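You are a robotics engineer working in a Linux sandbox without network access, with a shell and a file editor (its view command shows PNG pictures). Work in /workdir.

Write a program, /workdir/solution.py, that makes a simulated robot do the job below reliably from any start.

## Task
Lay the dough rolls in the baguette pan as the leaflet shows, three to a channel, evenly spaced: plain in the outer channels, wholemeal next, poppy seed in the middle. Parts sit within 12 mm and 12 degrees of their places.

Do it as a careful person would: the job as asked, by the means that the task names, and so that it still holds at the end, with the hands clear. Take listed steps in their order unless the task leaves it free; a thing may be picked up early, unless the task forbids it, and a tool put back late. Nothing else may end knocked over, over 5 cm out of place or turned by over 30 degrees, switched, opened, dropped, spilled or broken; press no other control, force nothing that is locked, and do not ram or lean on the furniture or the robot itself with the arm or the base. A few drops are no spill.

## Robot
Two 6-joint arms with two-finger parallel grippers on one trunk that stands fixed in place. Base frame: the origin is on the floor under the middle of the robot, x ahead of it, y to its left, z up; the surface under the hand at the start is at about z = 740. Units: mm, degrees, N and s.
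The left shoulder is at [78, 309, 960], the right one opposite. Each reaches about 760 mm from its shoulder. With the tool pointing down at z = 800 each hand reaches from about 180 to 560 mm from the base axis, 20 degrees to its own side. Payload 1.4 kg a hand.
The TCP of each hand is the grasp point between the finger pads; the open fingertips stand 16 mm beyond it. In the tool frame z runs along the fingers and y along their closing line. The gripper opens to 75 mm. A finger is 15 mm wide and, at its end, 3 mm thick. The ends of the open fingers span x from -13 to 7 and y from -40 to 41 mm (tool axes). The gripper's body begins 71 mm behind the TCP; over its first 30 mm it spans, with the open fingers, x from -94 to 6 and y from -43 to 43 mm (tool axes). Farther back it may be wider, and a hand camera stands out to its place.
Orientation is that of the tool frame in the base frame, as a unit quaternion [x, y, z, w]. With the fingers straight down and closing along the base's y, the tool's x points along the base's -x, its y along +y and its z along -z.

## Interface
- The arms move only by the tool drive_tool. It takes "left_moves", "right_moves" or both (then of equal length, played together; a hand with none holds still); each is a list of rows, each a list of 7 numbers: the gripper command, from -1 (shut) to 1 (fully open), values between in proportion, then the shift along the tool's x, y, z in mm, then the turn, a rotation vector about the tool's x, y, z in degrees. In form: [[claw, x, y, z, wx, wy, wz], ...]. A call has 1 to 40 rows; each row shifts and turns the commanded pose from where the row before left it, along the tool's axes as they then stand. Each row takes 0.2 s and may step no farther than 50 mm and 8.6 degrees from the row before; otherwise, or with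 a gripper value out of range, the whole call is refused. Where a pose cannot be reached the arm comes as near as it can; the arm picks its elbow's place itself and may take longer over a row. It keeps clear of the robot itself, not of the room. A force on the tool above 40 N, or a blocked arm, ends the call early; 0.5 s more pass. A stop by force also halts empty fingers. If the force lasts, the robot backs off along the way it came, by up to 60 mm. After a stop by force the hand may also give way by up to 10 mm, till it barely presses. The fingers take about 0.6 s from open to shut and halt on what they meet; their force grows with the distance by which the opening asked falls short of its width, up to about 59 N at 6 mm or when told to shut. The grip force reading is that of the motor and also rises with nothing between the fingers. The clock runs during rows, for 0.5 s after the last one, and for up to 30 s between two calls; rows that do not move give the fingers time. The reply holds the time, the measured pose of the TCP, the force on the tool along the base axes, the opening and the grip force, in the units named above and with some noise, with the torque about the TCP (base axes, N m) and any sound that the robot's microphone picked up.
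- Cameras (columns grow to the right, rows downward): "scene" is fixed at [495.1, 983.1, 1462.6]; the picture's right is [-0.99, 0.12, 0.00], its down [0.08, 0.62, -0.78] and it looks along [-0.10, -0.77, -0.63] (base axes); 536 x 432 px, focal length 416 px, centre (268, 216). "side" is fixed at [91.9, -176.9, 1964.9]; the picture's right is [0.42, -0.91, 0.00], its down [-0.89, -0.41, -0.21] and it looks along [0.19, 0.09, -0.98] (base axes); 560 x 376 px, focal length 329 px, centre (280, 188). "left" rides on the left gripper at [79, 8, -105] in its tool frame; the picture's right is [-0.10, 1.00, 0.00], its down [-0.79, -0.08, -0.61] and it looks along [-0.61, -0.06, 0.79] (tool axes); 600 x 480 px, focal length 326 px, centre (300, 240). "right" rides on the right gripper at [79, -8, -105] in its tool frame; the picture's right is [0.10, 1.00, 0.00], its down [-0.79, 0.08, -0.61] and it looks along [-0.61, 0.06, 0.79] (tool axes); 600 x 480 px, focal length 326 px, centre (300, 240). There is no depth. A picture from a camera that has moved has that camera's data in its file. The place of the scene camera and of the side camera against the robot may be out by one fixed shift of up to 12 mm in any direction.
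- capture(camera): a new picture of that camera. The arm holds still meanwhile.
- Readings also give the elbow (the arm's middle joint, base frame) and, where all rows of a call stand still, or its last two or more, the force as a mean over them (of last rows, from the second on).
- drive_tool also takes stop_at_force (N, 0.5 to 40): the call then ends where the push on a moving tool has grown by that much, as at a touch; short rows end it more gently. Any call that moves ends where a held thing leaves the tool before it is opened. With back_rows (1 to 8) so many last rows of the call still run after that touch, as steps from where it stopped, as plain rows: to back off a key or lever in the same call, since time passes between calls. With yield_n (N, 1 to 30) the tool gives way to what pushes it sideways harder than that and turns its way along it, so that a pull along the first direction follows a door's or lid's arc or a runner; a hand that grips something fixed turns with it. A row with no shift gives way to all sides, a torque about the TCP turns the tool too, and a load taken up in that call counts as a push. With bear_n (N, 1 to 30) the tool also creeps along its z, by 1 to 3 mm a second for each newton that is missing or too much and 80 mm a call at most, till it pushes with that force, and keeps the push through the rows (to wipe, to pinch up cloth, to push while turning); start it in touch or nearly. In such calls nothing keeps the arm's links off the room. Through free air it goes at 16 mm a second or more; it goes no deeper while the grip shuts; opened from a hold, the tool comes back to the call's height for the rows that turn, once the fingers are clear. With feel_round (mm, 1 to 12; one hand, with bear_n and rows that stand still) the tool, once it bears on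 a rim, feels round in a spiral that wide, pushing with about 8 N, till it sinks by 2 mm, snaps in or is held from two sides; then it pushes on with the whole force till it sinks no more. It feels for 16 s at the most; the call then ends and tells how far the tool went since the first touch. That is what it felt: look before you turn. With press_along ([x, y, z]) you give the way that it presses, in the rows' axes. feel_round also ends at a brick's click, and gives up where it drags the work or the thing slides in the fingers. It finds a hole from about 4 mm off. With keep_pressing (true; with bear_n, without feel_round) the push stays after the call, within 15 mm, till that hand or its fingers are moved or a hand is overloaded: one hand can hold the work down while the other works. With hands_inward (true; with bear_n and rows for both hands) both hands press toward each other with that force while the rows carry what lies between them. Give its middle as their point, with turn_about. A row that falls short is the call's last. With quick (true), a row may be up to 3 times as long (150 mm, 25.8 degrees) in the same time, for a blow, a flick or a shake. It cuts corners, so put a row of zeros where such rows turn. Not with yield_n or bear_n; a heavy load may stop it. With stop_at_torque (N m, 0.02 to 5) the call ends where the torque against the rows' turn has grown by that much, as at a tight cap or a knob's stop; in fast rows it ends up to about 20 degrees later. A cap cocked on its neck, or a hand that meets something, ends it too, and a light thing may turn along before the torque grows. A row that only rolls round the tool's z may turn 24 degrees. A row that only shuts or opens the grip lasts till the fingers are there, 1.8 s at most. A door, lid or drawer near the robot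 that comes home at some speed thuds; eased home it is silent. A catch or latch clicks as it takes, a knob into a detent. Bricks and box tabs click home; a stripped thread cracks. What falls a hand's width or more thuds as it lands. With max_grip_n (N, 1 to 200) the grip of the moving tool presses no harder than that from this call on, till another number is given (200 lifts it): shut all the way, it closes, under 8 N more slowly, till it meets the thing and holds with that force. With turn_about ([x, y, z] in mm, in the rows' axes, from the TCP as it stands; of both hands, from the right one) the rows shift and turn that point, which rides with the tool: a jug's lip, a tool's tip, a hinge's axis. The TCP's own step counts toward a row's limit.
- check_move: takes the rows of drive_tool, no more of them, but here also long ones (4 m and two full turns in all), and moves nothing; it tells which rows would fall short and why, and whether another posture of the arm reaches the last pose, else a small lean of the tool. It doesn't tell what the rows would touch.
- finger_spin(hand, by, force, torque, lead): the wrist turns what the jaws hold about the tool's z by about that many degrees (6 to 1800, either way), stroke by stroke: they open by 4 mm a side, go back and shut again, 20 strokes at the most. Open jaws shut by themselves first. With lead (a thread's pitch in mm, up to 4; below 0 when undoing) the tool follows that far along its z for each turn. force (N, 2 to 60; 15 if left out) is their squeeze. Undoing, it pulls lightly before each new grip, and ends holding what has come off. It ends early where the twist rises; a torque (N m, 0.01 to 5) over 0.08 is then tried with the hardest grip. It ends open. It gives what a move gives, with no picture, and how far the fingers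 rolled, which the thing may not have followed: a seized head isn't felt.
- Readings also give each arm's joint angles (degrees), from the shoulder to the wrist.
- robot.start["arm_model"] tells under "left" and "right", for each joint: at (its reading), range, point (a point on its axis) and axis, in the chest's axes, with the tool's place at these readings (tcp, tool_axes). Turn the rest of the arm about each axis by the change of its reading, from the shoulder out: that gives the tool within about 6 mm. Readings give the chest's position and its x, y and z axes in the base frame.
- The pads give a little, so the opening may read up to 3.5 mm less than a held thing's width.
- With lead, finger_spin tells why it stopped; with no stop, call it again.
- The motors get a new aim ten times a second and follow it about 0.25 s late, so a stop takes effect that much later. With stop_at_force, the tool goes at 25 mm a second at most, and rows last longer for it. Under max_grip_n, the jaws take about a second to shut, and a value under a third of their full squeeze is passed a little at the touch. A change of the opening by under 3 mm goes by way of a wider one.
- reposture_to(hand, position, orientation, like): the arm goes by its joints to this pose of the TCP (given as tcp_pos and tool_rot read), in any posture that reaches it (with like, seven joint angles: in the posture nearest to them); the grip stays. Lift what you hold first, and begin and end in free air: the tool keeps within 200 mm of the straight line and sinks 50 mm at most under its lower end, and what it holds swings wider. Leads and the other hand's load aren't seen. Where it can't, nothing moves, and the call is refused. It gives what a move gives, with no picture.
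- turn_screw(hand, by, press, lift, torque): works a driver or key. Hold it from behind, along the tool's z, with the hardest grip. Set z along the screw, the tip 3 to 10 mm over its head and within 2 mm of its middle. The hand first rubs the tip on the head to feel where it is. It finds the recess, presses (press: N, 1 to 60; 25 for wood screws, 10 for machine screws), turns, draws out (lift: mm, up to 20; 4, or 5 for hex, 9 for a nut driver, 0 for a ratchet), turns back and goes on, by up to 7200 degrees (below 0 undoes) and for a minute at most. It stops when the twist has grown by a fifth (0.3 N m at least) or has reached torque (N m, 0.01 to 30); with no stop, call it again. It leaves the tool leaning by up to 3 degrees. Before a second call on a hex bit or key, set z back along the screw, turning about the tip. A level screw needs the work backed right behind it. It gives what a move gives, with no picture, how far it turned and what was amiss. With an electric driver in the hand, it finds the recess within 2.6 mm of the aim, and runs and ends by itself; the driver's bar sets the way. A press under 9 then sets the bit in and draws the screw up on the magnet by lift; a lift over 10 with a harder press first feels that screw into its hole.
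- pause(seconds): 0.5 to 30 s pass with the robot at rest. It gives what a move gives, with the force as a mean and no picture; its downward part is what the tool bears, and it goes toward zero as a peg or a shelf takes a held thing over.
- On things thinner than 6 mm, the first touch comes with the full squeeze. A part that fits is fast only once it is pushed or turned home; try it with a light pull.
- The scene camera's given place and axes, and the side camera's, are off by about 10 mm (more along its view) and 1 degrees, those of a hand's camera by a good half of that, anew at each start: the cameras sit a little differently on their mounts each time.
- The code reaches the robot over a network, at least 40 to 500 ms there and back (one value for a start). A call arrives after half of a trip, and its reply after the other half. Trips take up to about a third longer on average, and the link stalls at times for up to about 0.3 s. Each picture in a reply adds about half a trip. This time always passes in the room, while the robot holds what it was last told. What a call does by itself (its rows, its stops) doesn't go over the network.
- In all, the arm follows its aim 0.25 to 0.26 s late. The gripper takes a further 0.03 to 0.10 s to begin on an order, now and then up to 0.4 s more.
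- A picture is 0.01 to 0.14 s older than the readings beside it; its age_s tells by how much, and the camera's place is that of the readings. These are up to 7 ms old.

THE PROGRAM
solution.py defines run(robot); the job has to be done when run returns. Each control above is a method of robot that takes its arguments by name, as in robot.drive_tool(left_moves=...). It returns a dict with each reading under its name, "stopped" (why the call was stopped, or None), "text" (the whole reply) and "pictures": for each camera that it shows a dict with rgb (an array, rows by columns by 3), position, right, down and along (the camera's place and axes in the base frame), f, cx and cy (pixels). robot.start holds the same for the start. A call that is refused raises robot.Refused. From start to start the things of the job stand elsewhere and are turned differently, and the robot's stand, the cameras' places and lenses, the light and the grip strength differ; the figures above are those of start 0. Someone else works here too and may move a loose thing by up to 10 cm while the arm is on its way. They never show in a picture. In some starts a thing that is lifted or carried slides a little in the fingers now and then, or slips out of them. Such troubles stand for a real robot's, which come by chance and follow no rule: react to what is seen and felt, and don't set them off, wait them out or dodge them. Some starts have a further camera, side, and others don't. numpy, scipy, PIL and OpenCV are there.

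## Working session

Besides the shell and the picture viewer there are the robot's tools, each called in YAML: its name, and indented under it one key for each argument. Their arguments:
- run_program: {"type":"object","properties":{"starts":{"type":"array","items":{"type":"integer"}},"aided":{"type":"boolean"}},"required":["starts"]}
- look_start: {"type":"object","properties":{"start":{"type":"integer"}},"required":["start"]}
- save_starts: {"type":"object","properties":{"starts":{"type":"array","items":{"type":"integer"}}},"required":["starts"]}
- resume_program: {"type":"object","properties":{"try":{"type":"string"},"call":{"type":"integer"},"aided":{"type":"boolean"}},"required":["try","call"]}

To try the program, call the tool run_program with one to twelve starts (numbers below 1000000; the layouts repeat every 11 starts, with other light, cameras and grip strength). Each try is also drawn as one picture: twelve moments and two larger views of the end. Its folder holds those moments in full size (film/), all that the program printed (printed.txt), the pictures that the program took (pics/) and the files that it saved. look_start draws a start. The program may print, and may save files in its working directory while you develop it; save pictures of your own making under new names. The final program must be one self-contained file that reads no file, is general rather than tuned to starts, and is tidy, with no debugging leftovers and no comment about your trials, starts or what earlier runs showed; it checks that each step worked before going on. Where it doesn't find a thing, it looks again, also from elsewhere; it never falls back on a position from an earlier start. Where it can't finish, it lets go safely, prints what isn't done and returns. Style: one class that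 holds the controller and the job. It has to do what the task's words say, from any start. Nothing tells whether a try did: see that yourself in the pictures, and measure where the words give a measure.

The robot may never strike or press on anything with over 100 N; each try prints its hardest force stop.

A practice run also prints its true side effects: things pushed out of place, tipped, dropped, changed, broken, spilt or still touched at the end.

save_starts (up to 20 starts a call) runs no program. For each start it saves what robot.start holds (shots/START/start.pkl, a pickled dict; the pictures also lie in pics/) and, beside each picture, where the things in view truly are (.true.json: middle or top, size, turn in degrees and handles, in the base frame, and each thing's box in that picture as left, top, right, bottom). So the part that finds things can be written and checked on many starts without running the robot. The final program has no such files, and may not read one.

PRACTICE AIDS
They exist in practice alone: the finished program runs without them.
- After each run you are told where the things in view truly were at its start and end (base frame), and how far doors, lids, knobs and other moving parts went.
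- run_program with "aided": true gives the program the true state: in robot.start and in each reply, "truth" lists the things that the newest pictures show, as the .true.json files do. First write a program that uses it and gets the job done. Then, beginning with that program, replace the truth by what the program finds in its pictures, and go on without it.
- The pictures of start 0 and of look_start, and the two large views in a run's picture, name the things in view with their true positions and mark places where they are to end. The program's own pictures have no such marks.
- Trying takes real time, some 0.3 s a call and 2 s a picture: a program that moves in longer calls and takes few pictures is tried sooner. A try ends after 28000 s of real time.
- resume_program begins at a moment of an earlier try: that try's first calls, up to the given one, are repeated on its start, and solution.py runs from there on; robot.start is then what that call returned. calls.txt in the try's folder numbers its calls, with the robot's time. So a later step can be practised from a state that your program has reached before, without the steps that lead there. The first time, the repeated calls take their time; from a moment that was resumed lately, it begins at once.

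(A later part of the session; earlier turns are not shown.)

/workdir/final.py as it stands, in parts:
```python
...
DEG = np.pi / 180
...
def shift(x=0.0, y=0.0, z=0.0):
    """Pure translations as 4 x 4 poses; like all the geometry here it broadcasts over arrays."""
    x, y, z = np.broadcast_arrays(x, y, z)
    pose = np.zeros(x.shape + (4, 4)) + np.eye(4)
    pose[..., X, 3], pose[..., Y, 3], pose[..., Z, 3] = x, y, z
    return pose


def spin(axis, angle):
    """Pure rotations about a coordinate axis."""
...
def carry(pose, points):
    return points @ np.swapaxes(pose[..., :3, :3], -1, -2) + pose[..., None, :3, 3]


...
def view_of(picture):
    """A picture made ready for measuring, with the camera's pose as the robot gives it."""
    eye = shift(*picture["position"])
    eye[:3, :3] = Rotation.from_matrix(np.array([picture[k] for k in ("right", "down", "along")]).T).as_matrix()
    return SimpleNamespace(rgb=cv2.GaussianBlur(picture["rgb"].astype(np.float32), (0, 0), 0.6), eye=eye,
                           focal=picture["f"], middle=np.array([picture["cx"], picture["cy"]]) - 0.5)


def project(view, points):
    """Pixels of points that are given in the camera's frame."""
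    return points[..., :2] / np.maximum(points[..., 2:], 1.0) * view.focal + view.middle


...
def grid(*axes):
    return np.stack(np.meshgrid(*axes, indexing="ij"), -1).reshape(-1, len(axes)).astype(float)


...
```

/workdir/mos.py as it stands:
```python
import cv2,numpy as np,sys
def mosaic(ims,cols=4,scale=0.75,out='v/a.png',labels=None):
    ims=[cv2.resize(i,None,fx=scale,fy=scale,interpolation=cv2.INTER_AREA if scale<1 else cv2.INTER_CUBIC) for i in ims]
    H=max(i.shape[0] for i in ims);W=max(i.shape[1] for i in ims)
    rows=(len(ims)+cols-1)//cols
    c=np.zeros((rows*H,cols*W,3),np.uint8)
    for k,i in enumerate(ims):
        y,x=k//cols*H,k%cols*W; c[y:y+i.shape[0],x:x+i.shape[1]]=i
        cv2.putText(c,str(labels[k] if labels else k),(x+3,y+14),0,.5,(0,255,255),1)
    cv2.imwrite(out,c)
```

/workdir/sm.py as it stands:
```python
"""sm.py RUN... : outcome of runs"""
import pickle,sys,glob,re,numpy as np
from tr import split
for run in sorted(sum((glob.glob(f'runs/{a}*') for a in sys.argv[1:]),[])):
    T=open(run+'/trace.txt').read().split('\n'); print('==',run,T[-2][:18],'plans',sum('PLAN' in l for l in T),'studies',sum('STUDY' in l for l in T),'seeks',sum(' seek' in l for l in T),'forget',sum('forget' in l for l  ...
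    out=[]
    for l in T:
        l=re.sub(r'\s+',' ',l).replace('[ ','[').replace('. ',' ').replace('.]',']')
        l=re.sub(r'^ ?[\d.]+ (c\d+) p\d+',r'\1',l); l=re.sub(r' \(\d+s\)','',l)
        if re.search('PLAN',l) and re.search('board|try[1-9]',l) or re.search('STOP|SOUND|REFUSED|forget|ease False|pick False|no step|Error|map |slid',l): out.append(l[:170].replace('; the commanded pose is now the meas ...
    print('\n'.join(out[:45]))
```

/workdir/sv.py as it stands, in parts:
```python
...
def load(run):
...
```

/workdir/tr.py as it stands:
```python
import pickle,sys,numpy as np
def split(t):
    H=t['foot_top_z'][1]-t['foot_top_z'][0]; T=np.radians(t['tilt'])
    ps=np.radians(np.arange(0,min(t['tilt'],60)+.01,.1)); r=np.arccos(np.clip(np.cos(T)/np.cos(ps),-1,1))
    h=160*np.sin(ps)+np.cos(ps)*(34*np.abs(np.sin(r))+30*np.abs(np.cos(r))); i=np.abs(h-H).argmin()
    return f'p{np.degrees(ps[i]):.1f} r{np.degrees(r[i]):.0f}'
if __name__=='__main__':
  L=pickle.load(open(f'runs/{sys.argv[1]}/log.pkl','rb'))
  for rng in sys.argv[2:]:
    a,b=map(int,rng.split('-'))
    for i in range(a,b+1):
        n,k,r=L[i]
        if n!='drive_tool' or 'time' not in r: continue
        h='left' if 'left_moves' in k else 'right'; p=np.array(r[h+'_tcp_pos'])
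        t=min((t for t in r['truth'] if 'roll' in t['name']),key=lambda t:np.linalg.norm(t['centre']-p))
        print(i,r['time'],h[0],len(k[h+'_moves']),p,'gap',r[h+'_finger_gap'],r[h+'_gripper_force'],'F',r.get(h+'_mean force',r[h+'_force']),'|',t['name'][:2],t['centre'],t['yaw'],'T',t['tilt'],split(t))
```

```bash
cd /workdir && python3 sm.py 035_start7 035_start14 035_start5 035_start9 | grep -v "no step" | cut -c1-180
```

```text
== runs/035_start14 1472.0 c712 p204 e plans 24 studies 34 seeks 31 forget 8 All rolls lie in their places.
c26 map pan [326.8 45.8] y0.2 true [330.0, 45.0, 757.0] rolls 14
c55 slid ('left', np.float64(31.0)) pan [359.5 48 ] y0.3 true [('five channel baguette pan', [362.0, 47.0, 757.0], -90.0)]
c63 forget wh[162 -350 765] y90 p2 t-0(0.10) |err[-33.1 35.9 -0.1] y4 T1
c71 forget wh[196 -385 765] y86 p0 t0(0.98) |err[0.6 0.8 -0 ] y0 T1
c77 PLAN left pl[445 519 765] y132 p0 t0(0.98) |err[-2.6 0.3 0.2] y-0 T1 -> 0 try0 cost0.5 s0 lean0 pitch-0 depth-1.2 gap55 slide0 elbow81
c98 PLAN right pl[313 -387 765] y84 p0 t0(0.99) |err[0.7 1.3 -0.1] y0 T1 -> 1 try0 cost1.2 s-2 lean0 pitch8 depth-1.2 gap55 slide0 elbow127
c121 PLAN left pl[332 515 765] y92 p-0 t-0(0.98) |err[-1.9 0.2 0 ] y0 T1 -> 2 try0 cost2.9 s-14 lean0 pitch-8 depth-1.2 gap55 slide0 elbow116
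c146 forget pl[259 -119 778] y91 p-3 t0(0.10) |err[-258.2 20.8 18.4] y1 T5
c146 PLAN left wh[274 512 765] y92 p-0 t0(0.98) |err[-2.1 -0.5 0 ] y0 T1 -> 3 try0 cost0.4 s-0 lean0 pitch-0 depth-1.2 gap55 slide0 elbow119
c166 PLAN right wh[430 -394 765] y85 p-0 t0(0.98) |err[0.6 1.6 -0.5] y0 T1 -> 4 try0 cost1.5 s-2 lean-0 pitch8 depth-1.2 gap55 slide0 elbow96
c190 PLAN right wh[196 -385 765] y87 p0 t-0(0.99) |err[1.2 0.7 -0.1] y1 T1 -> board try0 cost8.4 s38 lean20 pitch8 depth4.0 gap44 slide0 elbow145
c219 forget wh[436 -446 768] y46 p1 t0(0.10) |err[73.3 12.7 3 ] y-41 T1
c221 PLAN right wh[673 -295 753] y126 p1 t0(0.45) |err[-1.6 -0.8 0.1] y-1 T3 -> board try0 cost33.8 s15 lean20 pitch-16 depth4.0 gap55 slide1 elbow39
c225 forget wh[674 -293 752] y127 p0 t0(0.40) |err[23.2 -54.5 -1.2] y1 T1
c227 pick False gap 55.1
c237 forget wh[587 -271 813] y156 p-22 t-144(0.82) |err[-63.8 -32.1 59.3] y30 T1
c237 PLAN right wh[308 -391 765] y85 p0 t0(0.98) |err[1.1 1.1 0.1] y1 T1 -> 5 try1 cost3.7 s17 lean0 pitch-16 depth-1.2 gap55 slide0 elbow136
c264 PLAN left po[566 512 765] y91 p-0 t0(0.19) |err[-2.7 0.3 -0.1] y-0 T1 -> board try0 cost33.5 s-14 lean-4 pitch-8 depth4.0 gap55 slide0 elbow41
c290 forget wh[373 642 753] y179 p1 t0(0.25) |err[-27.7 130.7 -12.1] y-2 T1
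c298 PLAN left po[399 511 766] y1 p-0 t0(0.96) |err[-2.4 0.4 0.3] y-0 T1 -> 6 try1 cost0.8 s-0 lean0 pitch-0 depth-1.2 gap55 slide0 elbow87
c322 PLAN right po[364 -458 765] y87 p-0 t0(0.55) |err[0.7 1.3 -0.1] y0 T1 -> board try0 cost16.9 s0 lean-0 pitch0 depth4.0 gap55 slide0 elbow108
c346 PLAN right po[412 -398 765] y-154 p-0 t0(0.94) |err[-0.1 1.2 0 ] y-0 T1 -> 7 try1 cost2.5 s0 lean-0 pitch0 depth-1.2 gap55 slide0 elbow96
c369 PLAN left po[216 506 765] y90 p-0 t0(0.98) |err[-0.7 -0.2 0.1] y1 T1 -> 8 try0 cost2.3 s-0 lean0 pitch-0 depth-1.2 gap55 slide0 elbow129
c391 PLAN left wh[680 465 753] y97 p-0 t0(0.42) |err[-2.9 0.2 0.1] y-1 T1 -> board try0 cost28.2 s0 lean24 pitch0 depth4.0 gap55 slide2 elbow39
c418 PLAN left wh[399 510 765] y180 p-0 t0(0.96) |err[-2.6 -0.5 0.1] y-0 T1 -> 9 try1 cost0.9 s0 lean-0 pitch0 depth-1.2 gap55 slide0 elbow87
c444 forget po[325 348 785] y-1 p-1 t0(0.10) |err[-36.1 111.3 25.5] y89 T2
c450 PLAN left pl[158 507 766] y92 p-0 t0(0.61) |err[-1.4 0.3 0.4] y0 T1 -> board try0 cost17.9 s14 lean0 pitch8 depth4.0 gap55 slide0 elbow124
c473 PLAN left pl[397 511 767] y1 p0 t0(0.97) |err[-1.9 0.6 1.2] y-0 T1 -> 12 try1 cost14.6 s-17 lean-16 pitch-15 depth-1.2 gap55 slide0 elbow97
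c495 PLAN right pl[528 -461 766] y33 p0 t0(0.99) |err[0.7 1.8 0.3] y-0 T1 -> 13 try0 cost14.9 s-7 lean12 pitch-23 depth-1.2 gap55 slide0 elbow51
c520 PLAN right pl[254 -386 765] y87 p0 t0(0.99) |err[1.1 0.7 0 ] y0 T1 -> 14 try0 cost12.2 s-0 lean12 pitch0 depth-1.2 gap55 slide0 elbow137
c558 PLAN right wh[646 -235 750] y127 p-1 t0(0.33) |err[-4.6 3.5 -2.9] y1 T1 -> board try1 cost33.2 s3 lean16 pitch-15 depth4.0 gap55 slide2 elbow39
c585 PLAN right wh[395 -398 766] y176 p-0 t0(0.93) |err[0.1 -0 0.6] y1 T1 -> 10 try2 cost3.1 s0 lean-0 pitch0 depth-1.2 gap55 slide0 elbow98
== runs/035_start5 1228.2 c665 p181 e plans 26 studies 37 seeks 1 forget 7 All rolls lie in their places.
c26 map pan [379.8 -4.6] y-0.0 true [380.0, -5.0, 757.0] rolls 16
c28 forget wh[351 -321 753] y-2 p0 t-0(0.25) |err[18.3 108.7 -12.5] y-89 T1
c28 PLAN left pl[572 449 765] y93 p0 t0(0.98) |err[-0.4 0.5 0.1] y-0 T1 -> 0 try0 cost1.7 s0 lean4 pitch-0 depth-1.2 gap55 slide0 elbow50
c50 PLAN right pl[508 -436 765] y90 p0 t-0(0.98) |err[0 0.6 0 ] y0 T1 -> 1 try0 cost0.6 s0 lean0 pitch-0 depth-1.2 gap55 slide0 elbow63
c70 PLAN right pl[332 -430 765] y87 p-0 t0(0.98) |err[-1.3 0.2 0.1] y0 T1 -> 2 try0 cost5.5 s7 lean-4 pitch-24 depth-1.2 gap55 slide0 elbow126
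c90 PLAN left wh[338 435 765] y95 p0 t0(0.98) |err[-0.3 0.3 -0.2] y-0 T1 -> 3 try0 cost0.7 s-0 lean0 pitch0 depth-1.2 gap55 slide0 elbow119
c114 PLAN right wh[449 -431 765] y89 p-0 t0(0.99) |err[-0.6 -0.1 -0.1] y-0 T1 -> 4 try0 cost0.6 s0 lean-0 pitch0 depth-1.2 gap55 slide0 elbow87
c139 PLAN right wh[636 -415 766] y118 p-0 t0(0.19) |err[-0.3 0.4 0.2] y1 T1 -> board try0 cost40.2 s15 lean12 pitch-15 depth4.0 gap55 slide0 elbow35
c162 PLAN left wh[487 404 765] y91 p-0 t0(0.50) |err[0 0.2 -0.1] y0 T1 -> board try0 cost21.0 s0 lean-0 pitch0 depth4.0 gap55 slide0 elbow86
c186 forget wh[737 432 754] y102 p-0 t-0(0.28) |err[-5.1 -7.6 -0.1] y5 T31
c191 forget wh[493 -471 767] y177 p-1 t-0(0.25) |err[-44.6 -33.4 2.2] y-2 T3
c191 PLAN right wh[538 -440 765] y179 p0 t0(0.94) |err[-0.2 -2 0 ] y-0 T3 -> 5 try1 cost3.1 s2 lean0 pitch-8 depth-1.2 gap55 slide0 elbow49
c216 PLAN left po[650 507 765] y88 p0 t0(0.19) |err[-0.6 -0.4 -0.6] y0 T1 -> board try0 cost49.5 s-27 lean16 pitch15 depth4.0 gap54 slide0 elbow35
c250 PLAN left po[338 433 765] y-86 p0 t0(0.85) |err[-1.8 0.7 0.1] y-0 T1 -> board try1 cost16.1 s-2 lean4 pitch8 depth4.0 gap55 slide0 elbow110
c273 PLAN left po[333 431 765] y93 p-0 t0(0.94) |err[-1.7 0.2 -0 ] y0 T1 -> 6 try2 cost1.2 s14 lean0 pitch8 depth-1.2 gap55 slide0 elbow113
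c297 PLAN right po[391 -435 765] y87 p0 t-0(0.99) |err[0.1 -0 -0 ] y-0 T1 -> 7 try0 cost0.7 s0 lean0 pitch-0 depth-1.2 gap55 slide0 elbow105
c322 PLAN left po[274 400 765] y94 p-0 t0(0.99) |err[-0.9 0.7 -0.1] y-0 T1 -> 8 try0 cost2.4 s-0 lean0 pitch-0 depth-1.2 gap55 slide0 elbow137
c346 PLAN left wh[499 443 766] y-87 p0 t-0(0.97) |err[-1.6 0.4 0.3] y0 T1 -> 9 try1 cost1.5 s0 lean0 pitch-0 depth-1.2 gap55 slide0 elbow68
 STOP call 354 stopped in row 8 (left hand): the held thing left the tool 
c356 forget wh[-1 0 13] y0 p-0 t-180(0.97) |err[-379.8 4 -745.8] y-89 T5
c368 PLAN left wh[507 444 766] y90 p0 t0(0.50) |err[-1.7 1.1 0.4] y0 T1 -> board try2 cost26.4 s-0 lean-4 pitch0 depth4.0 gap55 slide0 elbow71
c388 PLAN left wh[498 444 766] y-87 p0 t0(0.97) |err[-1.4 0.1 0.3] y0 T1 -> 9 try3 cost1.8 s12 lean0 pitch0 depth1.0 gap55 slide0 elbow79
c413 PLAN right wh[192 -441 766] y107 p0 t0(0.24) |err[-0 -0.3 0.3] y0 T1 -> board try0 cost34.4 s-26 lean-12 pitch8 depth4.0 gap54 slide0 elbow125
c435 PLAN right wh[436 -437 765] y179 p-0 t0(0.93) |err[0.7 0.3 -0.2] y-0 T1 -> 10 try1 cost1.2 s-12 lean-0 pitch0 depth-1.2 gap55 slide0 elbow77
c456 PLAN left wh[742 441 753] y99 p3 t0(0.25) |err[-0.2 1.3 -1.1] y2 T31 -> board try0 cost52.0 s-50 lean-44 pitch-3 depth4.0 gap41 slide2 elbow44
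c479 forget wh[543 444 765] y3 p-0 t-0(0.21) |err[3.2 -15.8 -0.1] y-1 T1
c485 PLAN left wh[540 461 766] y4 p0 t0(0.99) |err[-0.5 1.1 0.3] y0 T1 -> 11 try1 cost3.4 s-5 lean0 pitch-16 depth-0.5 gap55 slide0 elbow66
 STOP call 498 stopped in row 9 (left hand): the held thing left the tool 
c500 forget wh[-1 0 15] y-180 p-16 t180(0.98) |err[-301.6 -183.9 -744.4] y-89 T7
c514 PLAN left wh[523 374 765] y168 p-0 t0(0.95) |err[-1.2 0.8 -0.1] y-0 T1 -> 11 try0 cost2.6 s2 lean-0 pitch-8 depth0.2 gap55 slide0 elbow67
c539 PLAN left wh[498 441 766] y-88 p0 t0(0.92) |err[-0.6 0.4 0.2] y-0 T1 -> 11 try1 cost2.4 s0 lean0 pitch-0 depth0.2 gap55 slide0 elbow68
c558 PLAN left pl[395 442 766] y95 p-0 t-0(0.99) |err[-0.9 0.8 0.3] y-0 T1 -> 12 try0 cost1.6 s14 lean0 pitch8 depth0.2 gap55 slide0 elbow97
c580 PLAN right pl[274 -432 765] y91 p0 t0(0.99) |err[-0.1 -0.2 0.1] y1 T1 -> 13 try0 cost1.6 s-2 lean0 pitch8 depth-1.2 gap55 slide0 elbow126
 STOP call 592 stopped in row 7 (right hand): the held thing left the tool 
c594 forget pl[0 0 17] y0 p-7 t-180(0.99) |err[-222.5 -186 -742.5] y-89 T4
c606 PLAN right pl[283 -441 766] y79 p0 t0(0.92) |err[-0.4 -0.8 0.5] y-0 T1 -> 13 try1 cost2.2 s-12 lean-4 pitch-0 depth1.0 gap55 slide0 elbow125
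 STOP call 624 stopped in row 1 (right hand): the force on the tool passed its limit at 40 N (the readings are from after the stop); the commanded pose is now the measure
c629 PLAN left pl[220 425 765] y95 p-0 t0(0.98) |err[-1.1 0.4 -0.2] y-0 T1 -> 14 try0 cost4.9 s36 lean0 pitch-0 depth0.2 gap52 slide0 elbow137
== runs/035_start7 1568.2 c715 p194 e plans 29 studies 30 seeks 15 forget 8 All rolls lie in their places.
c26 map pan [380.1 94.4] y-0.0 true [380.0, 95.0, 757.0] rolls 12
c47 PLAN left pl[586 562 765] y92 p-0 t0(0.98) |err[0.1 0.3 0.1] y0 T1 -> 0 try0 cost2.9 s-17 lean4 pitch16 depth-1.2 gap55 slide0 elbow36
c70 PLAN left pl[589 560 765] y92 p0 t0(0.92) |err[-1.4 0.8 0.1] y0 T3 -> 0 try1 cost4.3 s-19 lean4 pitch24 depth-1.2 gap55 slide0 elbow39
c93 PLAN right pl[346 -355 766] y91 p0 t0(0.98) |err[-0.5 -0 0.3] y-0 T1 -> 1 try0 cost1.2 s-2 lean0 pitch8 depth-1.2 gap55 slide0 elbow122
c116 PLAN left pl[409 558 766] y94 p-0 t0(0.99) |err[-2.2 0.4 0.4] y-0 T1 -> 2 try0 cost2.9 s-14 lean0 pitch-8 depth-1.2 gap55 slide0 elbow87
c140 PLAN left wh[526 561 765] y92 p-0 t0(0.99) |err[-2 0.6 0.1] y1 T1 -> 3 try0 cost1.8 s-2 lean-4 pitch-8 depth-1.2 gap55 slide0 elbow40
c161 PLAN right wh[462 -349 765] y92 p0 t0(0.98) |err[-0.6 1.2 0.1] y0 T1 -> 4 try0 cost1.7 s-14 lean0 pitch8 depth-1.2 gap55 slide0 elbow87
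 STOP call 173 stopped in row 7 (right hand): the held thing left the tool 
c175 forget wh[11 0 17] y0 p-8 t180(0.99) |err[-217.8 367 -748.5] y87 T1
c183 PLAN right wh[229 -367 765] y93 p0 t0(0.99) |err[-0.2 -0.1 -0.2] y0 T1 -> 4 try0 cost2.4 s-14 lean-4 pitch8 depth-0.5 gap55 slide0 elbow140
c208 PLAN left wh[468 553 765] y92 p-0 t0(0.99) |err[-1.1 0.9 0.1] y0 T1 -> 5 try0 cost2.4 s-0 lean0 pitch-0 depth-1.2 gap55 slide0 elbow54
c213 forget wh[468 553 765] y92 p-0 t0(0.99) |err[55.9 -10.1 0.1] y-2 T1
c215 pick False gap 55.3
c215 PLAN right wh[590 -316 766] y106 p-0 t0(0.98) |err[-0.5 0.7 0.4] y1 T1 -> 5 try0 cost4.9 s7 lean-0 pitch-24 depth-0.5 gap55 slide0 elbow45
c218 forget pl[746 -332 754] y84 p-1 t0(0.25) |err[-1.2 0.3 0.7] y-1 T143
c245 PLAN left po[293 545 765] y91 p-0 t0(0.99) |err[-1.2 -1 -0 ] y0 T1 -> 6 try0 cost0.4 s-0 lean0 pitch-0 depth-1.2 gap55 slide0 elbow106
c266 PLAN right po[404 -357 766] y90 p0 t0(0.99) |err[-1.1 -0 0.3] y0 T1 -> 7 try0 cost2.3 s0 lean0 pitch-0 depth-0.5 gap55 slide0 elbow110
c292 PLAN left po[697 538 754] y86 p2 t-0(0.36) |err[-1.6 -0.5 -0.7] y-0 T21 -> board try0 cost60.6 s-33 lean-32 pitch-25 depth-1.0 gap46 slide11 elbow50
 STOP call 301 stopped in row 6 (left hand): the held thing left the tool 
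c303 forget po[-18 0 33] y180 p-32 t-147(0.36) |err[-398.9 95 -726.7] y-89 T5
c315 PLAN left po[698 537 755] y84 p2 t56(0.30) |err[-2 0.6 1 ] y1 T25 -> board try1 cost54.9 s-38 lean28 pitch5 depth-0.9 gap52 slide8 elbow36
c325 pick False gap 51.9
c325 PLAN left po[701 536 755] y91 p3 t60(0.90) |err[4.6 1 -1.3] y-6 T43 -> board try2 cost60.9 s-48 lean32 pitch-3 depth4.0 gap49 slide11 elbow37
c335 pick False gap 48.6
c337 forget po[701 536 755] y91 p3 t60(0.90) |err[-18.9 -4.4 1.9] y-13 T3
c337 PLAN left po[719 542 755] y104 p0 t0(0.31) |err[-0.7 2.1 1.2] y0 T3 -> board try3 cost58.0 s-39 lean-40 pitch-12 depth4.0 gap44 slide4 elbow34
c371 PLAN left po[565 557 764] y2 p2 t0(0.66) |err[3.6 -1.1 -3 ] y2 T31 -> board try4 cost16.5 s-27 lean4 pitch-14 depth4.0 gap54 slide0 elbow43
c391 PLAN left po[510 555 766] y92 p-0 t0(0.80) |err[1.1 1.1 0.3] y0 T1 -> 8 try5 cost4.7 s-26 lean-0 pitch8 depth4.0 gap54 slide0 elbow69
c413 PLAN left wh[410 563 765] y94 p-0 t0(0.99) |err[-0 0.1 0.1] y0 T3 -> 9 try1 cost0.9 s-0 lean0 pitch-0 depth-0.5 gap55 slide0 elbow74
c451 PLAN right wh[469 -356 767] y90 p-3 t-0(0.80) |err[-0.3 -0.6 0.9] y-0 T31 -> board try1 cost5.2 s-12 lean4 pitch3 depth4.0 gap55 slide0 elbow94
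c475 PLAN right wh[445 -348 765] y178 p-0 t0(0.97) |err[-1.1 -1.8 0.2] y0 T1 -> 10 try2 cost3.3 s0 lean4 pitch0 depth1.0 gap55 slide0 elbow86
c498 PLAN left wh[351 553 765] y94 p-0 t0(0.97) |err[0.6 -0.3 0.1] y-0 T3 -> 11 try0 cost2.3 s-0 lean0 pitch-0 depth-0.5 gap55 slide0 elbow93
c521 PLAN left pl[234 544 765] y94 p-0 t0(0.99) |err[1 -0.7 0.1] y0 T3 -> 12 try0 cost2.2 s-2 lean4 pitch-8 depth-0.5 gap55 slide0 elbow121
c542 PLAN right pl[287 -362 766] y94 p0 t-0(0.99) |err[-0.5 0.1 0.3] y-0 T1 -> 13 try0 cost3.7 s2 lean4 pitch-8 depth-0.5 gap55 slide0 elbow145
 STOP call 554 stopped in row 7 (right hand): the held thing left the tool 
c556 forget pl[1 0 17] y0 p8 t-176(0.99) |err[-302.4 93 -742 ] y-89 T2
c562 PLAN right pl[294 -374 766] y92 p0 t0(0.93) |err[-0.1 0.4 0.3] y0 T1 -> 13 try1 cost4.5 s0 lean4 pitch-0 depth1.7 gap55 slide0 elbow140
c581 PLAN right pl[748 -333 753] y85 p-0 t-144(1.00) |err[0.6 -1 -0.1] y-0 T143 -> board try0 cost47.2 s-0 lean-40 pitch-0 depth2.3 gap55 slide7 elbow34
c603 PLAN right pl[402 -353 766] y1 p1 t-104(0.96) |err[-0.9 -3 -2.1] y0 T98 -> board try1 cost31.2 s-2 lean-28 pitch-6 depth4.0 gap55 slide3 elbow112
c624 forget pl[403 -360 765] y2 p-0 t-44(0.37) |err[0.7 13.3 -0.2] y4 T1
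c634 PLAN right pl[401 -374 766] y178 p-0 t0(0.74) |err[-0.8 -0.6 1.2] y0 T1 -> board try2 cost5.7 s2 lean4 pitch-8 depth4.0 gap55 slide0 elbow109
c657 PLAN right pl[401 -359 765] y-178 p0 t0(0.97) |err[-1.5 -1 -0 ] y-0 T3 -> 14 try3 cost5.3 s4 lean4 pitch-16 depth0.2 gap55 slide0 elbow120
 STOP call 668 stopped in row 7 (right hand): the held thing left the tool 
c670 forget pl[0 0 17] y0 p16 t-176(0.97) |err[-224.6 95 -742.7] y-90 T5
c676 PLAN right pl[392 -367 766] y175 p-0 t0(0.95) |err[-1.7 -1.4 0.9] y-0 T1 -> 14 try4 cost6.4 s-12 lean4 pitch0 depth2.4 gap55 slide0 elbow98
== runs/035_start9 1054.3 c568 p151 e plans 21 studies 21 seeks 3 forget 0 All rolls lie in their places.
c26 map pan [377.1 -4.4] y-0.3 true [380.0, -5.0, 757.0] rolls 14
c35 PLAN left pl[391 443 766] y91 p-0 t0(0.98) |err[0.2 0.4 0.2] y0 T1 -> 0 try0 cost0.6 s-0 lean0 pitch-0 depth-1.2 gap55 slide0 elbow102
c57 PLAN right pl[342 -427 765] y87 p0 t-0(0.98) |err[-1 1.2 0.1] y-0 T1 -> 1 try0 cost0.6 s0 lean0 pitch-0 depth-1.2 gap55 slide0 elbow120
c79 PLAN right pl[552 -403 765] y86 p-0 t0(0.98) |err[-3.2 1 0.1] y-0 T1 -> 2 try0 cost4.6 s-5 lean-4 pitch-16 depth-1.2 gap55 slide0 elbow66
c105 PLAN left wh[509 440 766] y89 p-0 t0(0.99) |err[-0.1 0.5 0.3] y-0 T1 -> 3 try0 cost0.8 s-0 lean0 pitch-0 depth-1.2 gap55 slide0 elbow59
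c128 PLAN right wh[226 -431 765] y90 p-0 t-0(0.99) |err[0.6 1.8 -0.1] y-0 T1 -> 4 try0 cost1.1 s-14 lean-0 pitch8 depth-1.2 gap55 slide0 elbow133
c150 PLAN left wh[450 435 765] y90 p-0 t0(0.99) |err[0.5 -0.5 0 ] y-0 T1 -> 5 try0 cost2.7 s-2 lean0 pitch-8 depth-1.2 gap55 slide0 elbow90
c172 PLAN left po[275 436 765] y89 p0 t0(0.99) |err[0.6 0.3 -0.2] y-0 T1 -> 6 try0 cost0.8 s-0 lean0 pitch0 depth-1.2 gap55 slide0 elbow130
c193 PLAN right po[399 -432 766] y86 p0 t0(0.97) |err[-1.7 1.7 0.3] y-1 T1 -> 7 try0 cost0.9 s-2 lean0 pitch8 depth-1.2 gap55 slide0 elbow102
c219 PLAN left po[718 368 755] y158 p-5 t0(0.28) |err[1.8 2.2 -2.2] y-1 T14 -> board try0 cost34.9 s32 lean16 pitch-33 depth4.0 gap54 slide0 elbow41
c257 PLAN left po[468 440 766] y175 p-0 t0(0.92) |err[0.2 0.5 0.2] y0 T1 -> 8 try1 cost2.7 s2 lean-0 pitch-8 depth-1.2 gap55 slide0 elbow81
c280 PLAN left wh[333 441 765] y91 p-0 t0(0.99) |err[-0 0.2 -0.1] y0 T1 -> 9 try0 cost0.9 s2 lean0 pitch8 depth-1.2 gap55 slide0 elbow112
c304 PLAN right wh[456 -482 765] y95 p-0 t0(0.27) |err[-2 1.2 -0.4] y0 T1 -> board try0 cost30.5 s0 lean-0 pitch0 depth4.0 gap55 slide0 elbow79
c327 PLAN right wh[444 -434 765] y178 p0 t0(0.92) |err[-1.1 -0.3 -0 ] y0 T1 -> 10 try1 cost1.6 s-14 lean0 pitch8 depth-1.2 gap55 slide0 elbow65
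c351 PLAN right wh[648 -324 761] y75 p11 t144(0.37) |err[-0.6 -0.4 -0 ] y-1 T11 -> board try0 cost38.6 s-2 lean12 pitch-3 depth4.0 gap55 slide0 elbow40
c379 PLAN right wh[431 -433 765] y178 p0 t0(0.99) |err[-1.4 -1.1 -0.2] y-1 T3 -> 11 try1 cost2.7 s12 lean0 pitch-0 depth-1.2 gap55 slide0 elbow92
c403 PLAN left pl[694 492 760] y152 p-9 t0(0.35) |err[1.7 0.6 -0.7] y-0 T16 -> board try0 cost36.4 s44 lean20 pitch-28 depth4.0 gap52 slide1 elbow38
c427 PLAN left pl[215 438 765] y92 p-0 t0(0.99) |err[-0.5 0.9 0 ] y-0 T1 -> 12 try0 cost2.7 s26 lean4 pitch8 depth-1.2 gap54 slide0 elbow127
c446 PLAN right pl[284 -429 765] y90 p0 t0(0.99) |err[-0.4 1.7 0.1] y0 T1 -> 13 try0 cost3.3 s-14 lean-4 pitch8 depth-1.2 gap55 slide0 elbow121
c475 PLAN left pl[423 437 766] y176 p0 t0(0.95) |err[-0.4 0.7 0.8] y-0 T1 -> 14 try1 cost3.3 s2 lean-4 pitch-8 depth-1.2 gap55 slide0 elbow94
c513 PLAN right po[379 -6 757] y89 p-3 t0(0.22) |err[-0.3 0.4 -2.3] y0 T6 -> board try2 cost33.6 s24 lean-4 pitch-3 depth3.0 gap46 slide6 elbow77
c538 PLAN right po[397 -433 766] y-2 p0 t0(0.93) |err[-1 -0.4 0.4] y-0 T3 -> 8 try3 cost2.6 s-12 lean0 pitch0 depth-1.2 gap55 slide0 elbow102
```

```bash
cd /workdir && grep -h -B7 -A4 "passed its limit" runs/035_start5/trace.txt runs/035_start14/trace.txt | sed -e 's/  */ /g' | cut -c1-220; python3 sm.py 035_start14 >/dev/null; sed -e 's/  */ /g' runs/035_start14/trace.txt | awk '{n=$2; sub("c","",n); if (n+0>=600) print}' | grep "PLAN\|seek\|STUDY\|inspect\|step\|offsets" | cut -c1-200
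```

```text
1124.3 c614 p167 pick True gap 32.3
1126.3 c616 p168 look r n15 [fi85 pl96* bo100] pl[ 289. -443. 840.] y78 p1 t-0(0.92) |err[0.9 1.6 0.9] y0 T0
1131.7 c619 p169 look r n15 [fi61 pl90* wh98 po94 pa43 bo93] pl[ 222. -199. 797.] y90 p1 t-1(0.92) |err[-0.6 0.9 -1. ] y1 T1
1136.5 c622 p169 ease True miss[-0.6 -0.7 -0.3] [ 223.6 -206.7 772.3] lean-2 pitch0 F[ 2.4 -0.4 -0.8]
1136.5 c622 p169 seat0 T2 at [223.0, -196.0, 761.0] tool [ 223.6 -206.7 772.3] F[ 2.4 -0.4 -0.8]
1140.9 c623 p169 pressed T8 at [223.0, -195.0, 761.0] tool [ 223.6 -206.2 769.6] F[-3.6 -1.1 3.4]
1140.9 c623 p169 seat1 T8 at [223.0, -195.0, 761.0] tool [ 223.6 -206.2 769.6] F[-3.6 -1.1 3.4]
 STOP call 624 stopped in row 1 (right hand): the force on the tool passed its limit at 40 N (the readings are from after the stop); the commanded pose is now the measured one 
1143.4 c626 p169 gap 36 -> 39.2
1144.6 c627 p169 back T9 at [223.0, -195.0, 761.0] tool [ 223.2 -201.3 777. ] F[ 0. 0.4 -1.4]
1146.4 c629 p170 look r n15 [fi71 pl84* wh96 po88 wh67 pa52 bo100] pl[ 223. -194. 759.] y90 p-0 t0(0.93) |err[-0.1 1. 0.1] y1 T9
1146.4 c629 p170 PLAN left pl[220. 425. 765.] y95 p-0 t0(0.98) |err[-1.1 0.4 -0.2] y-0 T1 -> 14 try0 cost4.9 s36 lean0 pitch-0 depth0.2 gap52 slide0 elbow137 (1s)
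--
1349.0 c640 p183 look l n15 [fi94 wh77 po71* wh79 pl100 pa100 bo84] po[359. 238. 757.] y89 p-2 t0(0.95) |err[-2.2 1. -2. ] y0 T2
1349.0 c640 p183 STUDY wh[655. 328. 754.] y14 p1 t0(0.25) |err[-10.5 1.9 -0.5] y0 T31 (0s)
1353.0 c642 p184 look l n15 [fi94 wh67* pl95 wh65 pa40 bo18] wh[664. 328. 751.] y15 p1 t0(0.32) |err[-2.4 2.1 -4. ] y1 T31
1353.0 c642 p184 studied from -12 r277 found 0.67 share 1.00 -> 0:0.32 144:0.24 -144:0.19 | err[-2.4 2.1 -4. ] y1 T31
1353.0 c642 p184 PLAN left wh[664. 328. 751.] y15 p1 t0(0.32) |err[-2.4 2.1 -4. ] y1 T31 -> board try0 cost32.9 s-5 lean-16 pitch-22 depth4.0 gap55 slide2 elbow39 (0s)
1358.0 c644 p185 look l n15 [fi100 wh98* pa83 bo50] wh[665. 328. 751.] y15 p4 t0(0.39) |err[-1.4 2.1 -3.7] y1 T31
1360.2 c646 p186 look l n15 [fi100 wh54* pa17] wh[672. 330. 752.] y15 p3 t-0(0.41) |err[ 6.5 3.5 -2.3] y1 T31
 STOP call 648 stopped in row 10 (left hand): the force on the tool passed its limit at 40 N (the readings are from after the stop); the commanded pose is now the measured one 
1367.5 c650 p186 ease False miss[-10.7 2.6 1. ] [656.7 333.9 763.9] lean-16 pitch-20 F[-5.1 -0.2 1.2]
1367.5 c650 p186 back T31 at [666.0, 326.0, 756.0] tool [656.7 333.9 763.9] F[-5.1 -0.2 1.2]
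1371.1 c652 p187 look l n15 [fi100 wh86* bo0] wh[672. 330. 752.] y15 p3 t0(0.41) |err[ 6.4 3.6 -2.5] y1 T31
1371.1 c652 p187 pick False gap 55.2
1250.2 c605 p169 no step (0s); rolls 14 todo [11]
1250.2 c605 p169 seek
1261.5 c608 p170 no step (0s); rolls 14 todo [11]
1261.5 c608 p170 seek
1271.1 c611 p171 no step (0s); rolls 14 todo [11]
1271.1 c611 p171 seek
1275.9 c613 p172 no step (0s); rolls 14 todo [11]
1275.9 c613 p172 seek
1278.9 c615 p173 no step (0s); rolls 14 todo [11]
1278.9 c615 p173 seek
1287.5 c618 p174 no step (0s); rolls 14 todo [11]
1287.5 c618 p174 seek
1296.5 c621 p175 no step (0s); rolls 14 todo [11]
1296.5 c621 p175 seek
1305.1 c624 p176 STUDY pl[518. 238. 758.] y-91 p-1 t0(0.96) |err[-2.3 1. -1.1] y2 T2 (0s)
1309.8 c626 p177 no step (0s); rolls 14 todo [11]
1309.8 c626 p177 seek
1320.5 c629 p178 no step (0s); rolls 14 todo [11]
1320.5 c629 p178 seek
1325.7 c631 p179 no step (0s); rolls 14 todo [11]
1325.7 c631 p179 seek
1329.7 c633 p180 no step (0s); rolls 14 todo [11]
1329.7 c633 p180 seek
1334.0 c635 p181 no step (0s); rolls 14 todo [11]
1334.0 c635 p181 seek
1342.3 c638 p182 no step (0s); rolls 14 todo [11]
1342.3 c638 p182 seek
1349.0 c640 p183 STUDY wh[655. 328. 754.] y14 p1 t0(0.25) |err[-10.5 1.9 -0.5] y0 T31 (0s)
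1353.0 c642 p184 PLAN left wh[664. 328. 751.] y15 p1 t0(0.32) |err[-2.4 2.1 -4. ] y1 T31 -> board try0 cost32.9 s-5 lean-16 pitch-22 depth4.0 gap55 slide2 elbow39 (0s)
1371.1 c652 p187 PLAN left wh[672. 330. 752.] y15 p3 t0(0.41) |err[ 6.4 3.6 -2.5] y1 T31 -> board try1 cost29.1 s-17 lean-16 pitch-20 depth4.0 gap55 slide0 elbow35 (0s)
1403.6 c675 p192 STUDY wh[410. 523. 765.] y-1 p-0 t-0(0.45) |err[ 0.3 0.6 -0.7] y1 T1 (0s)
1407.8 c677 p193 STUDY wh[410. 523. 765.] y-1 p0 t-0(0.72) |err[-0.4 0.7 -0.1] y1 T1 (0s)
1411.9 c679 p194 STUDY wh[410. 523. 765.] y-2 p0 t0(0.82) |err[-0.4 0.6 -0.1] y0 T1 (0s)
1416.5 c681 p195 PLAN left wh[410. 523. 765.] y-2 p0 t0(0.97) |err[-0.4 0.5 0.1] y0 T1 -> 11 try2 cost2.5 s-2 lean0 pitch-8 depth-1.2 gap55 slide0 elbow93 (0s)
1454.1 c703 p200 no step (0s); rolls 15 todo []
1454.1 c703 p200 inspect
1467.1 c711 p204 no step (0s); rolls 15 todo []
1472.0 c712 p204 estimated offsets 0:[ 2.7 -1.6] 1:[-0.1 2.8] 2:[2.4 1.2] 3:[-0.4 0.4] 4:[-0.6 2.5] 5:[ 2.5 -3. ] 6:[-0.8 0.1] 7:[0.6 4. ] 8:[ 1.4 -0.6] 9:[-0.5 -0.1] 10:[-0.1 2.3] 11:[-0.6 1.3] 12:[1
```

```bash
cd /workdir && cat src/find.py | sed -n 1,125p; cat src/edge.py | sed -n 1,50p
```

```text
# ---- Finding things anew.

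def blur(image, sigma):
    return cv2.GaussianBlur(image, (0, 0), sigma)


def in_sight(view, points):
    """The pixels of points in the room, and which of them the hand does not hide."""
    seen = carry(np.linalg.inv(view.eye), points.reshape(-1, 3)).reshape(points.shape)
    pixels = project(view, seen)
    return pixels, (sample(view.hand_mask, pixels, outside=1) == 0) & (seen[..., Z] > 30)


def find_pan(views):
    """Where between the arms the grey pan on the warm-coloured table best matches the views; None if nowhere."""
    step = 5.0
    xs, ys = np.arange(-100, 1000, step), np.arange(-800, 800, step)
    points = grid(xs, ys, [TABLE + 20]).reshape(len(xs), len(ys), 3)
    total, count = 0.0, 1e-3
    for view in views:
        pixels, visible = in_sight(view, points)
        visible &= np.linalg.norm(points - view.eye[:3, 3], axis=-1) < 600
        warmth = warmth_of(sample(blur(view.rgb, 2), pixels))
        total, count = total + visible * np.clip((warmth - 0.1) / 0.06, -1, 1), count + visible
    warm = (total / count).astype(np.float32)
    cells = grid(span(400, 161), span(400, 161), [0])
    best = []
    for yaw in np.arange(-24, 25, 3) * DEG:
        x, y, _ = carry(spin(Z, -yaw), cells).T
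        on_pan = (np.abs(x) < PAN_HALF[X]) & (np.abs(y) < PAN_HALF[Y])
        around = (np.abs(x - 40) < PAN_HALF[X] + 40) & (np.abs(y) > LEAFLET_HALF) & (np.abs(y) < PAN_HALF[Y] + 60)
        pattern = np.where(on_pan, np.where(np.abs(y) > LEAFLET_HALF, -1.0, -0.2), around)
        match = cv2.filter2D(warm, -1, pattern.reshape(161, 161).astype(np.float32), borderType=cv2.BORDER_CONSTANT)
        i, j = np.unravel_index((match * (np.abs(ys) < SHOULDER[Y])).argmax(), match.shape)
        best.append((match[i, j] / np.abs(pattern).sum(), xs[i], ys[j], yaw))
    merit, x, y, yaw = max(best)
    return shift(x, y, TABLE) @ spin(Z, yaw) if merit > 0.35 else None


def edge_field(view):
    """For each pixel, the direction of the edge there as a doubled angle, as long as that edge is distinct."""
    light = np.log(view.rgb.mean(-1) + 20)
    speckle = np.sqrt(blur((light - blur(light, 2)) ** 2, 2))
    logs = np.log(blur(cv2.medianBlur(view.rgb, 5), 1) + 20)
    layers = np.dstack([logs.mean(-1), 2.5 * (logs[..., 0] - logs[..., 2]), logs @ np.float32([4, -8, 4]), 2 * speckle])
    down, right = np.gradient(layers, axis=(0, 1))
    field = np.dstack([(down ** 2 - right ** 2).sum(-1), -2 * (right * down).sum(-1)])
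    return blur(field, 1.5) / (blur((right ** 2 + down ** 2).sum(-1), 1.5)[..., None] + 0.025 ** 2)


def roll_guesses(view):
    """Poses at which a roll's outline would run along edges of the picture, best first."""
    places = grid(np.arange(120, 900, 6), np.arange(-750, 750, 6), [TABLE + 21])
    rays = places - view.eye[:3, 3]
    ranges = np.linalg.norm(rays, axis=1)
    places = places[in_sight(view, places[:, None])[1][:, 0] & (ranges < 480) & (-rays[:, Z] > 0.5 * ranges)]
    if not len(places):
        return np.zeros((0, 4, 4))
    field, middles = edge_field(view), carry(np.linalg.inv(view.eye), places).astype(np.float32)
    along = np.array([-80, -75, -66, -54, -38, -14, 14, 38, 54, 66, 75, 80])
    rim = np.c_[np.r_[along, along[-2::-1]], 17.3 * np.r_[girth(along), -girth(along[-2::-1])]].astype(np.float32)
    guesses = []
    for yaw in np.arange(0, 180, 6) * DEG:
        axis = (np.array([np.cos(yaw), np.sin(yaw), 0]) @ view.eye[:3, :3]).astype(np.float32)
        across = np.cross(axis, middles)
        across /= np.linalg.norm(across, axis=1, keepdims=True)
        corners = project(view, middles[:, None] + rim[:, :1] * axis + rim[:, 1:] * across[:, None])
        pixels, (right, down) = (corners[:, 1:] + corners[:, :-1]) / 2, np.moveaxis(np.diff(corners, axis=1), -1, 0)
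        visible = sample(view.hand_mask, pixels, outside=1) == 0
        edges = sample(field, pixels)
        fit = (edges[..., 0] * (right ** 2 - down ** 2) + edges[..., 1] * 2 * right * down) / (right ** 2 + down ** 2)
        merit = (fit * visible).sum(1) / (visible.sum(1) + 3) * (visible.mean(1) > 0.7)
        guesses.append(np.c_[merit, places, np.full(len(places), yaw)][merit > 0.25])
    guesses = np.concatenate(guesses)
    _, x, y, z, yaw = guesses[np.argsort(-guesses[:, 0])].T
    return shift(x, y, z) @ spin(Z, yaw)


def kind_seen(view, pose, margin=0.0):
    """The kind of roll that the picture's colours show at a pose; None if it is too hidden or within the margin."""
    pixels, visible = in_sight(view, carry(pose, grid(span(52, 53), span(6, 7), [0])).reshape(53, 7, 3))
    rings = sample(view.rgb, pixels)[visible.all(1)]
    if len(rings) < 15:
        return None
    light, colour = rings.mean(-1), np.median(rings, axis=(0, 1))
    speckle = np.median(np.abs(light[3:] - light[:-3])) / (light.mean() + 10)
    brown = warmth_of(colour) + 0.25 * redness_of(colour) - 0.05 * np.log((colour.mean() + 1) / view.grey)
    if speckle > 0.08 - margin:
        return "poppy" if speckle > 0.08 + margin else None
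    return "wholemeal" if brown > 0.068 + margin else "plain" if brown < 0.068 - margin else None


def roll_gap(pose, other):
    """About how much room there is between the rolls at two poses; negative where they overlap."""
    along = span(66, 12)
    spines = [carry(p, along[:, None] * [1, 0, 0]) for p in (pose, other)]
    reach = ROLL_WIDE * (girth(along)[:, None] + girth(along))
    return (np.linalg.norm(spines[0][..., :, None, :] - spines[1][..., None, :, :], axis=-1) - reach).min((-1, -2))


def shared_length(poses, other):
    """The share of a roll's length, at each of these poses, that is over another roll."""
    x, y, _ = np.moveaxis(carry(np.linalg.inv(other) @ poses, grid(span(66, 12), [0], [0])), -1, 0)
    return ((np.abs(y) < 14) & (np.abs(x) < 66)).mean(-1)


def lies_on(upper, lower):
    return roll_gap(upper, shift(z=15) @ lower) < min(roll_gap(upper, lower), 0) - 8


def without(things, others):
    return [thing for thing in things if not any(thing is other for other in others)]


def whole_outline(sight):
    """Whether a roll's outline was found all round; a plain one has to fit well, as the pan's ridges look alike."""
    if sight.thing.kind == "plain" and (sight.found.mean() < 0.88 or np.abs(sight.misses).mean() > 240 / sight.range):
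        return False
    ends = [sight.found[sight.points[:, X] * side > 45] for side in (1, -1)]
    least = np.interp(sight.found.mean(), [0.72, 0.82], [0.55, 0.25])
    return sight.found.mean() > 0.72 and all(end.sum() >= max(2, least * len(end)) for end in ends)




def ramp(values, low, high):
    return np.clip((values - low) / (high - low), 0, 1)


def warmth_of(colour):
    return (colour[..., 0] - colour[..., 2]) / (colour.sum(-1) + 20)


def redness_of(colour):
    return 3 * (colour @ np.float32([1, -2, 1])) / (colour.sum(-1) + 20)


def edge_scores(view, kind, pixels, normals, reach):
    """How much each pixel step along the normals, from -reach to reach, looks like the rim of such a thing."""
    steps = np.arange(-reach - 9, reach + 10) + 0.4 * (kind == "poppy")
    strips = sample(view.rgb, pixels[:, :, None] + normals[:, :, None] * steps[:, None])
    colour, grain = strips.mean(1), strips.mean(-1).std(1)

    def band(values, first, last):
        return sum(values[:, 9 + step:][:, :2 * reach + 1] for step in range(first, last + 1)) / (last + 1 - first)

    def rise(values):
        return 2 * (band(values, 1, 2) - band(values, -2, -1))

    level = band(colour.mean(-1), -7, 7) / 2 + colour.mean((1, 2))[:, None] / 2 + 25
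    light, warmth = rise(colour.mean(-1)) / level, rise(colour[..., 0] - colour[..., 2]) / level
    warm_inside, warm_outside = (ramp(warmth_of(band(colour, *ends)), 0.06, 0.12) for ends in ((-9, -2), (2, 7)))
    speckled = ramp(band(grain, -9, -2) / np.minimum(level, band(colour.mean(-1), -9, -2) + 25), 0.03, 0.06)
    lighter, warmer = np.maximum(light, 0), np.maximum(warmth, 0)
    near_reds, far_reds = (redness_of(band(colour, -last, -first)) - redness_of(band(colour, first, last))
                           for first, last in ((1, 3), (2, 7)))
    if kind == "pan":
        dark_inside = ramp(band(colour.mean(-1), -5, -2) / view.grey, 1.6, 1.1)
        scores = (5 * warmer * warm_outside + lighter * np.maximum(1.5 * (reach < 10), 2.5 * dark_inside))
        scores *= 1 - 0.7 * warm_inside
    elif kind == "board":
        scores = (3 * np.maximum(light + warmth / 2, 0) + 12 * np.maximum(near_reds - 0.01, 0)) * ramp(far_reds, 0, 0.04)
        scores *= warm_inside * warm_outside
    elif kind == "fingers":
        scores = 4 * np.hypot(lighter, warmer)
    elif kind == "poppy":
        scores = speckled * (20 * np.maximum(rise(warmth_of(strips).mean(1)), 0) + 1.5 * np.abs(light)
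                             + 4 * np.maximum(-rise(grain), 0) / level)
    elif kind == "plain":
        scores = 6 * np.hypot(light, 1.5 * warmth) * (1 - 0.85 * warm_inside) * (1 - 0.8 * speckled)
    else:
        scores = (6 * np.hypot(light, 1.5 * warmth) * (0.35 + 0.65 * ramp(np.abs(far_reds), 0.01, 0.035))
                  + 20 * np.maximum(np.abs(near_reds) - 0.015, 0)) * (0.3 + 0.7 * warm_inside) * (1 - 0.8 * speckled)
```

```bash
cd /workdir && cat > inview.py <<'E'
exec(open('off.py').read())
run='runs/'+sys.argv[1]; x,y=map(float,sys.argv[2:4]); L=pickle.load(open(run+'/log.pkl','rb')); out=[]
for c,(n,k,r) in enumerate(L):
    if n!='capture': continue
    T=[t for t in r['truth'] if 'roll' in t['name'] and np.hypot(t['centre'][0]-x,t['centre'][1]-y)<15]
    if not T: continue
    t=T[0]; v=view_of(dict(r['pictures'][k['camera']],rgb=np.zeros((480,600,3),np.uint8)))
    P=carry(np.linalg.inv(v.eye)@shift(*t['centre'])@spin(Z,t['yaw']*DEG),grid([-78,0,78],[0],[0])); p=project(v,P)
    if (P[:,2]>0).all() and (p>5).all() and (p<[595,400]).all() and np.linalg.norm(P[1])<480: out.append(f"{c}({np.linalg.norm(P[1]):.0f})")
print(' '.join(out))
E
python3 inview.py 035_start14 666 326
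```

```text
9(477) 13(408) 80(426) 87(428) 90(289) 98(310) 280(467) 393(279) 400(276) 624(465) 642(268) 644(201) 646(163) 652(210) 654(206) 656(164)
```

```bash
cd /workdir && python3 crop.py 035_start14 666 326 13 90 98 393 400 640 642 644
```

```text
(no output)
```

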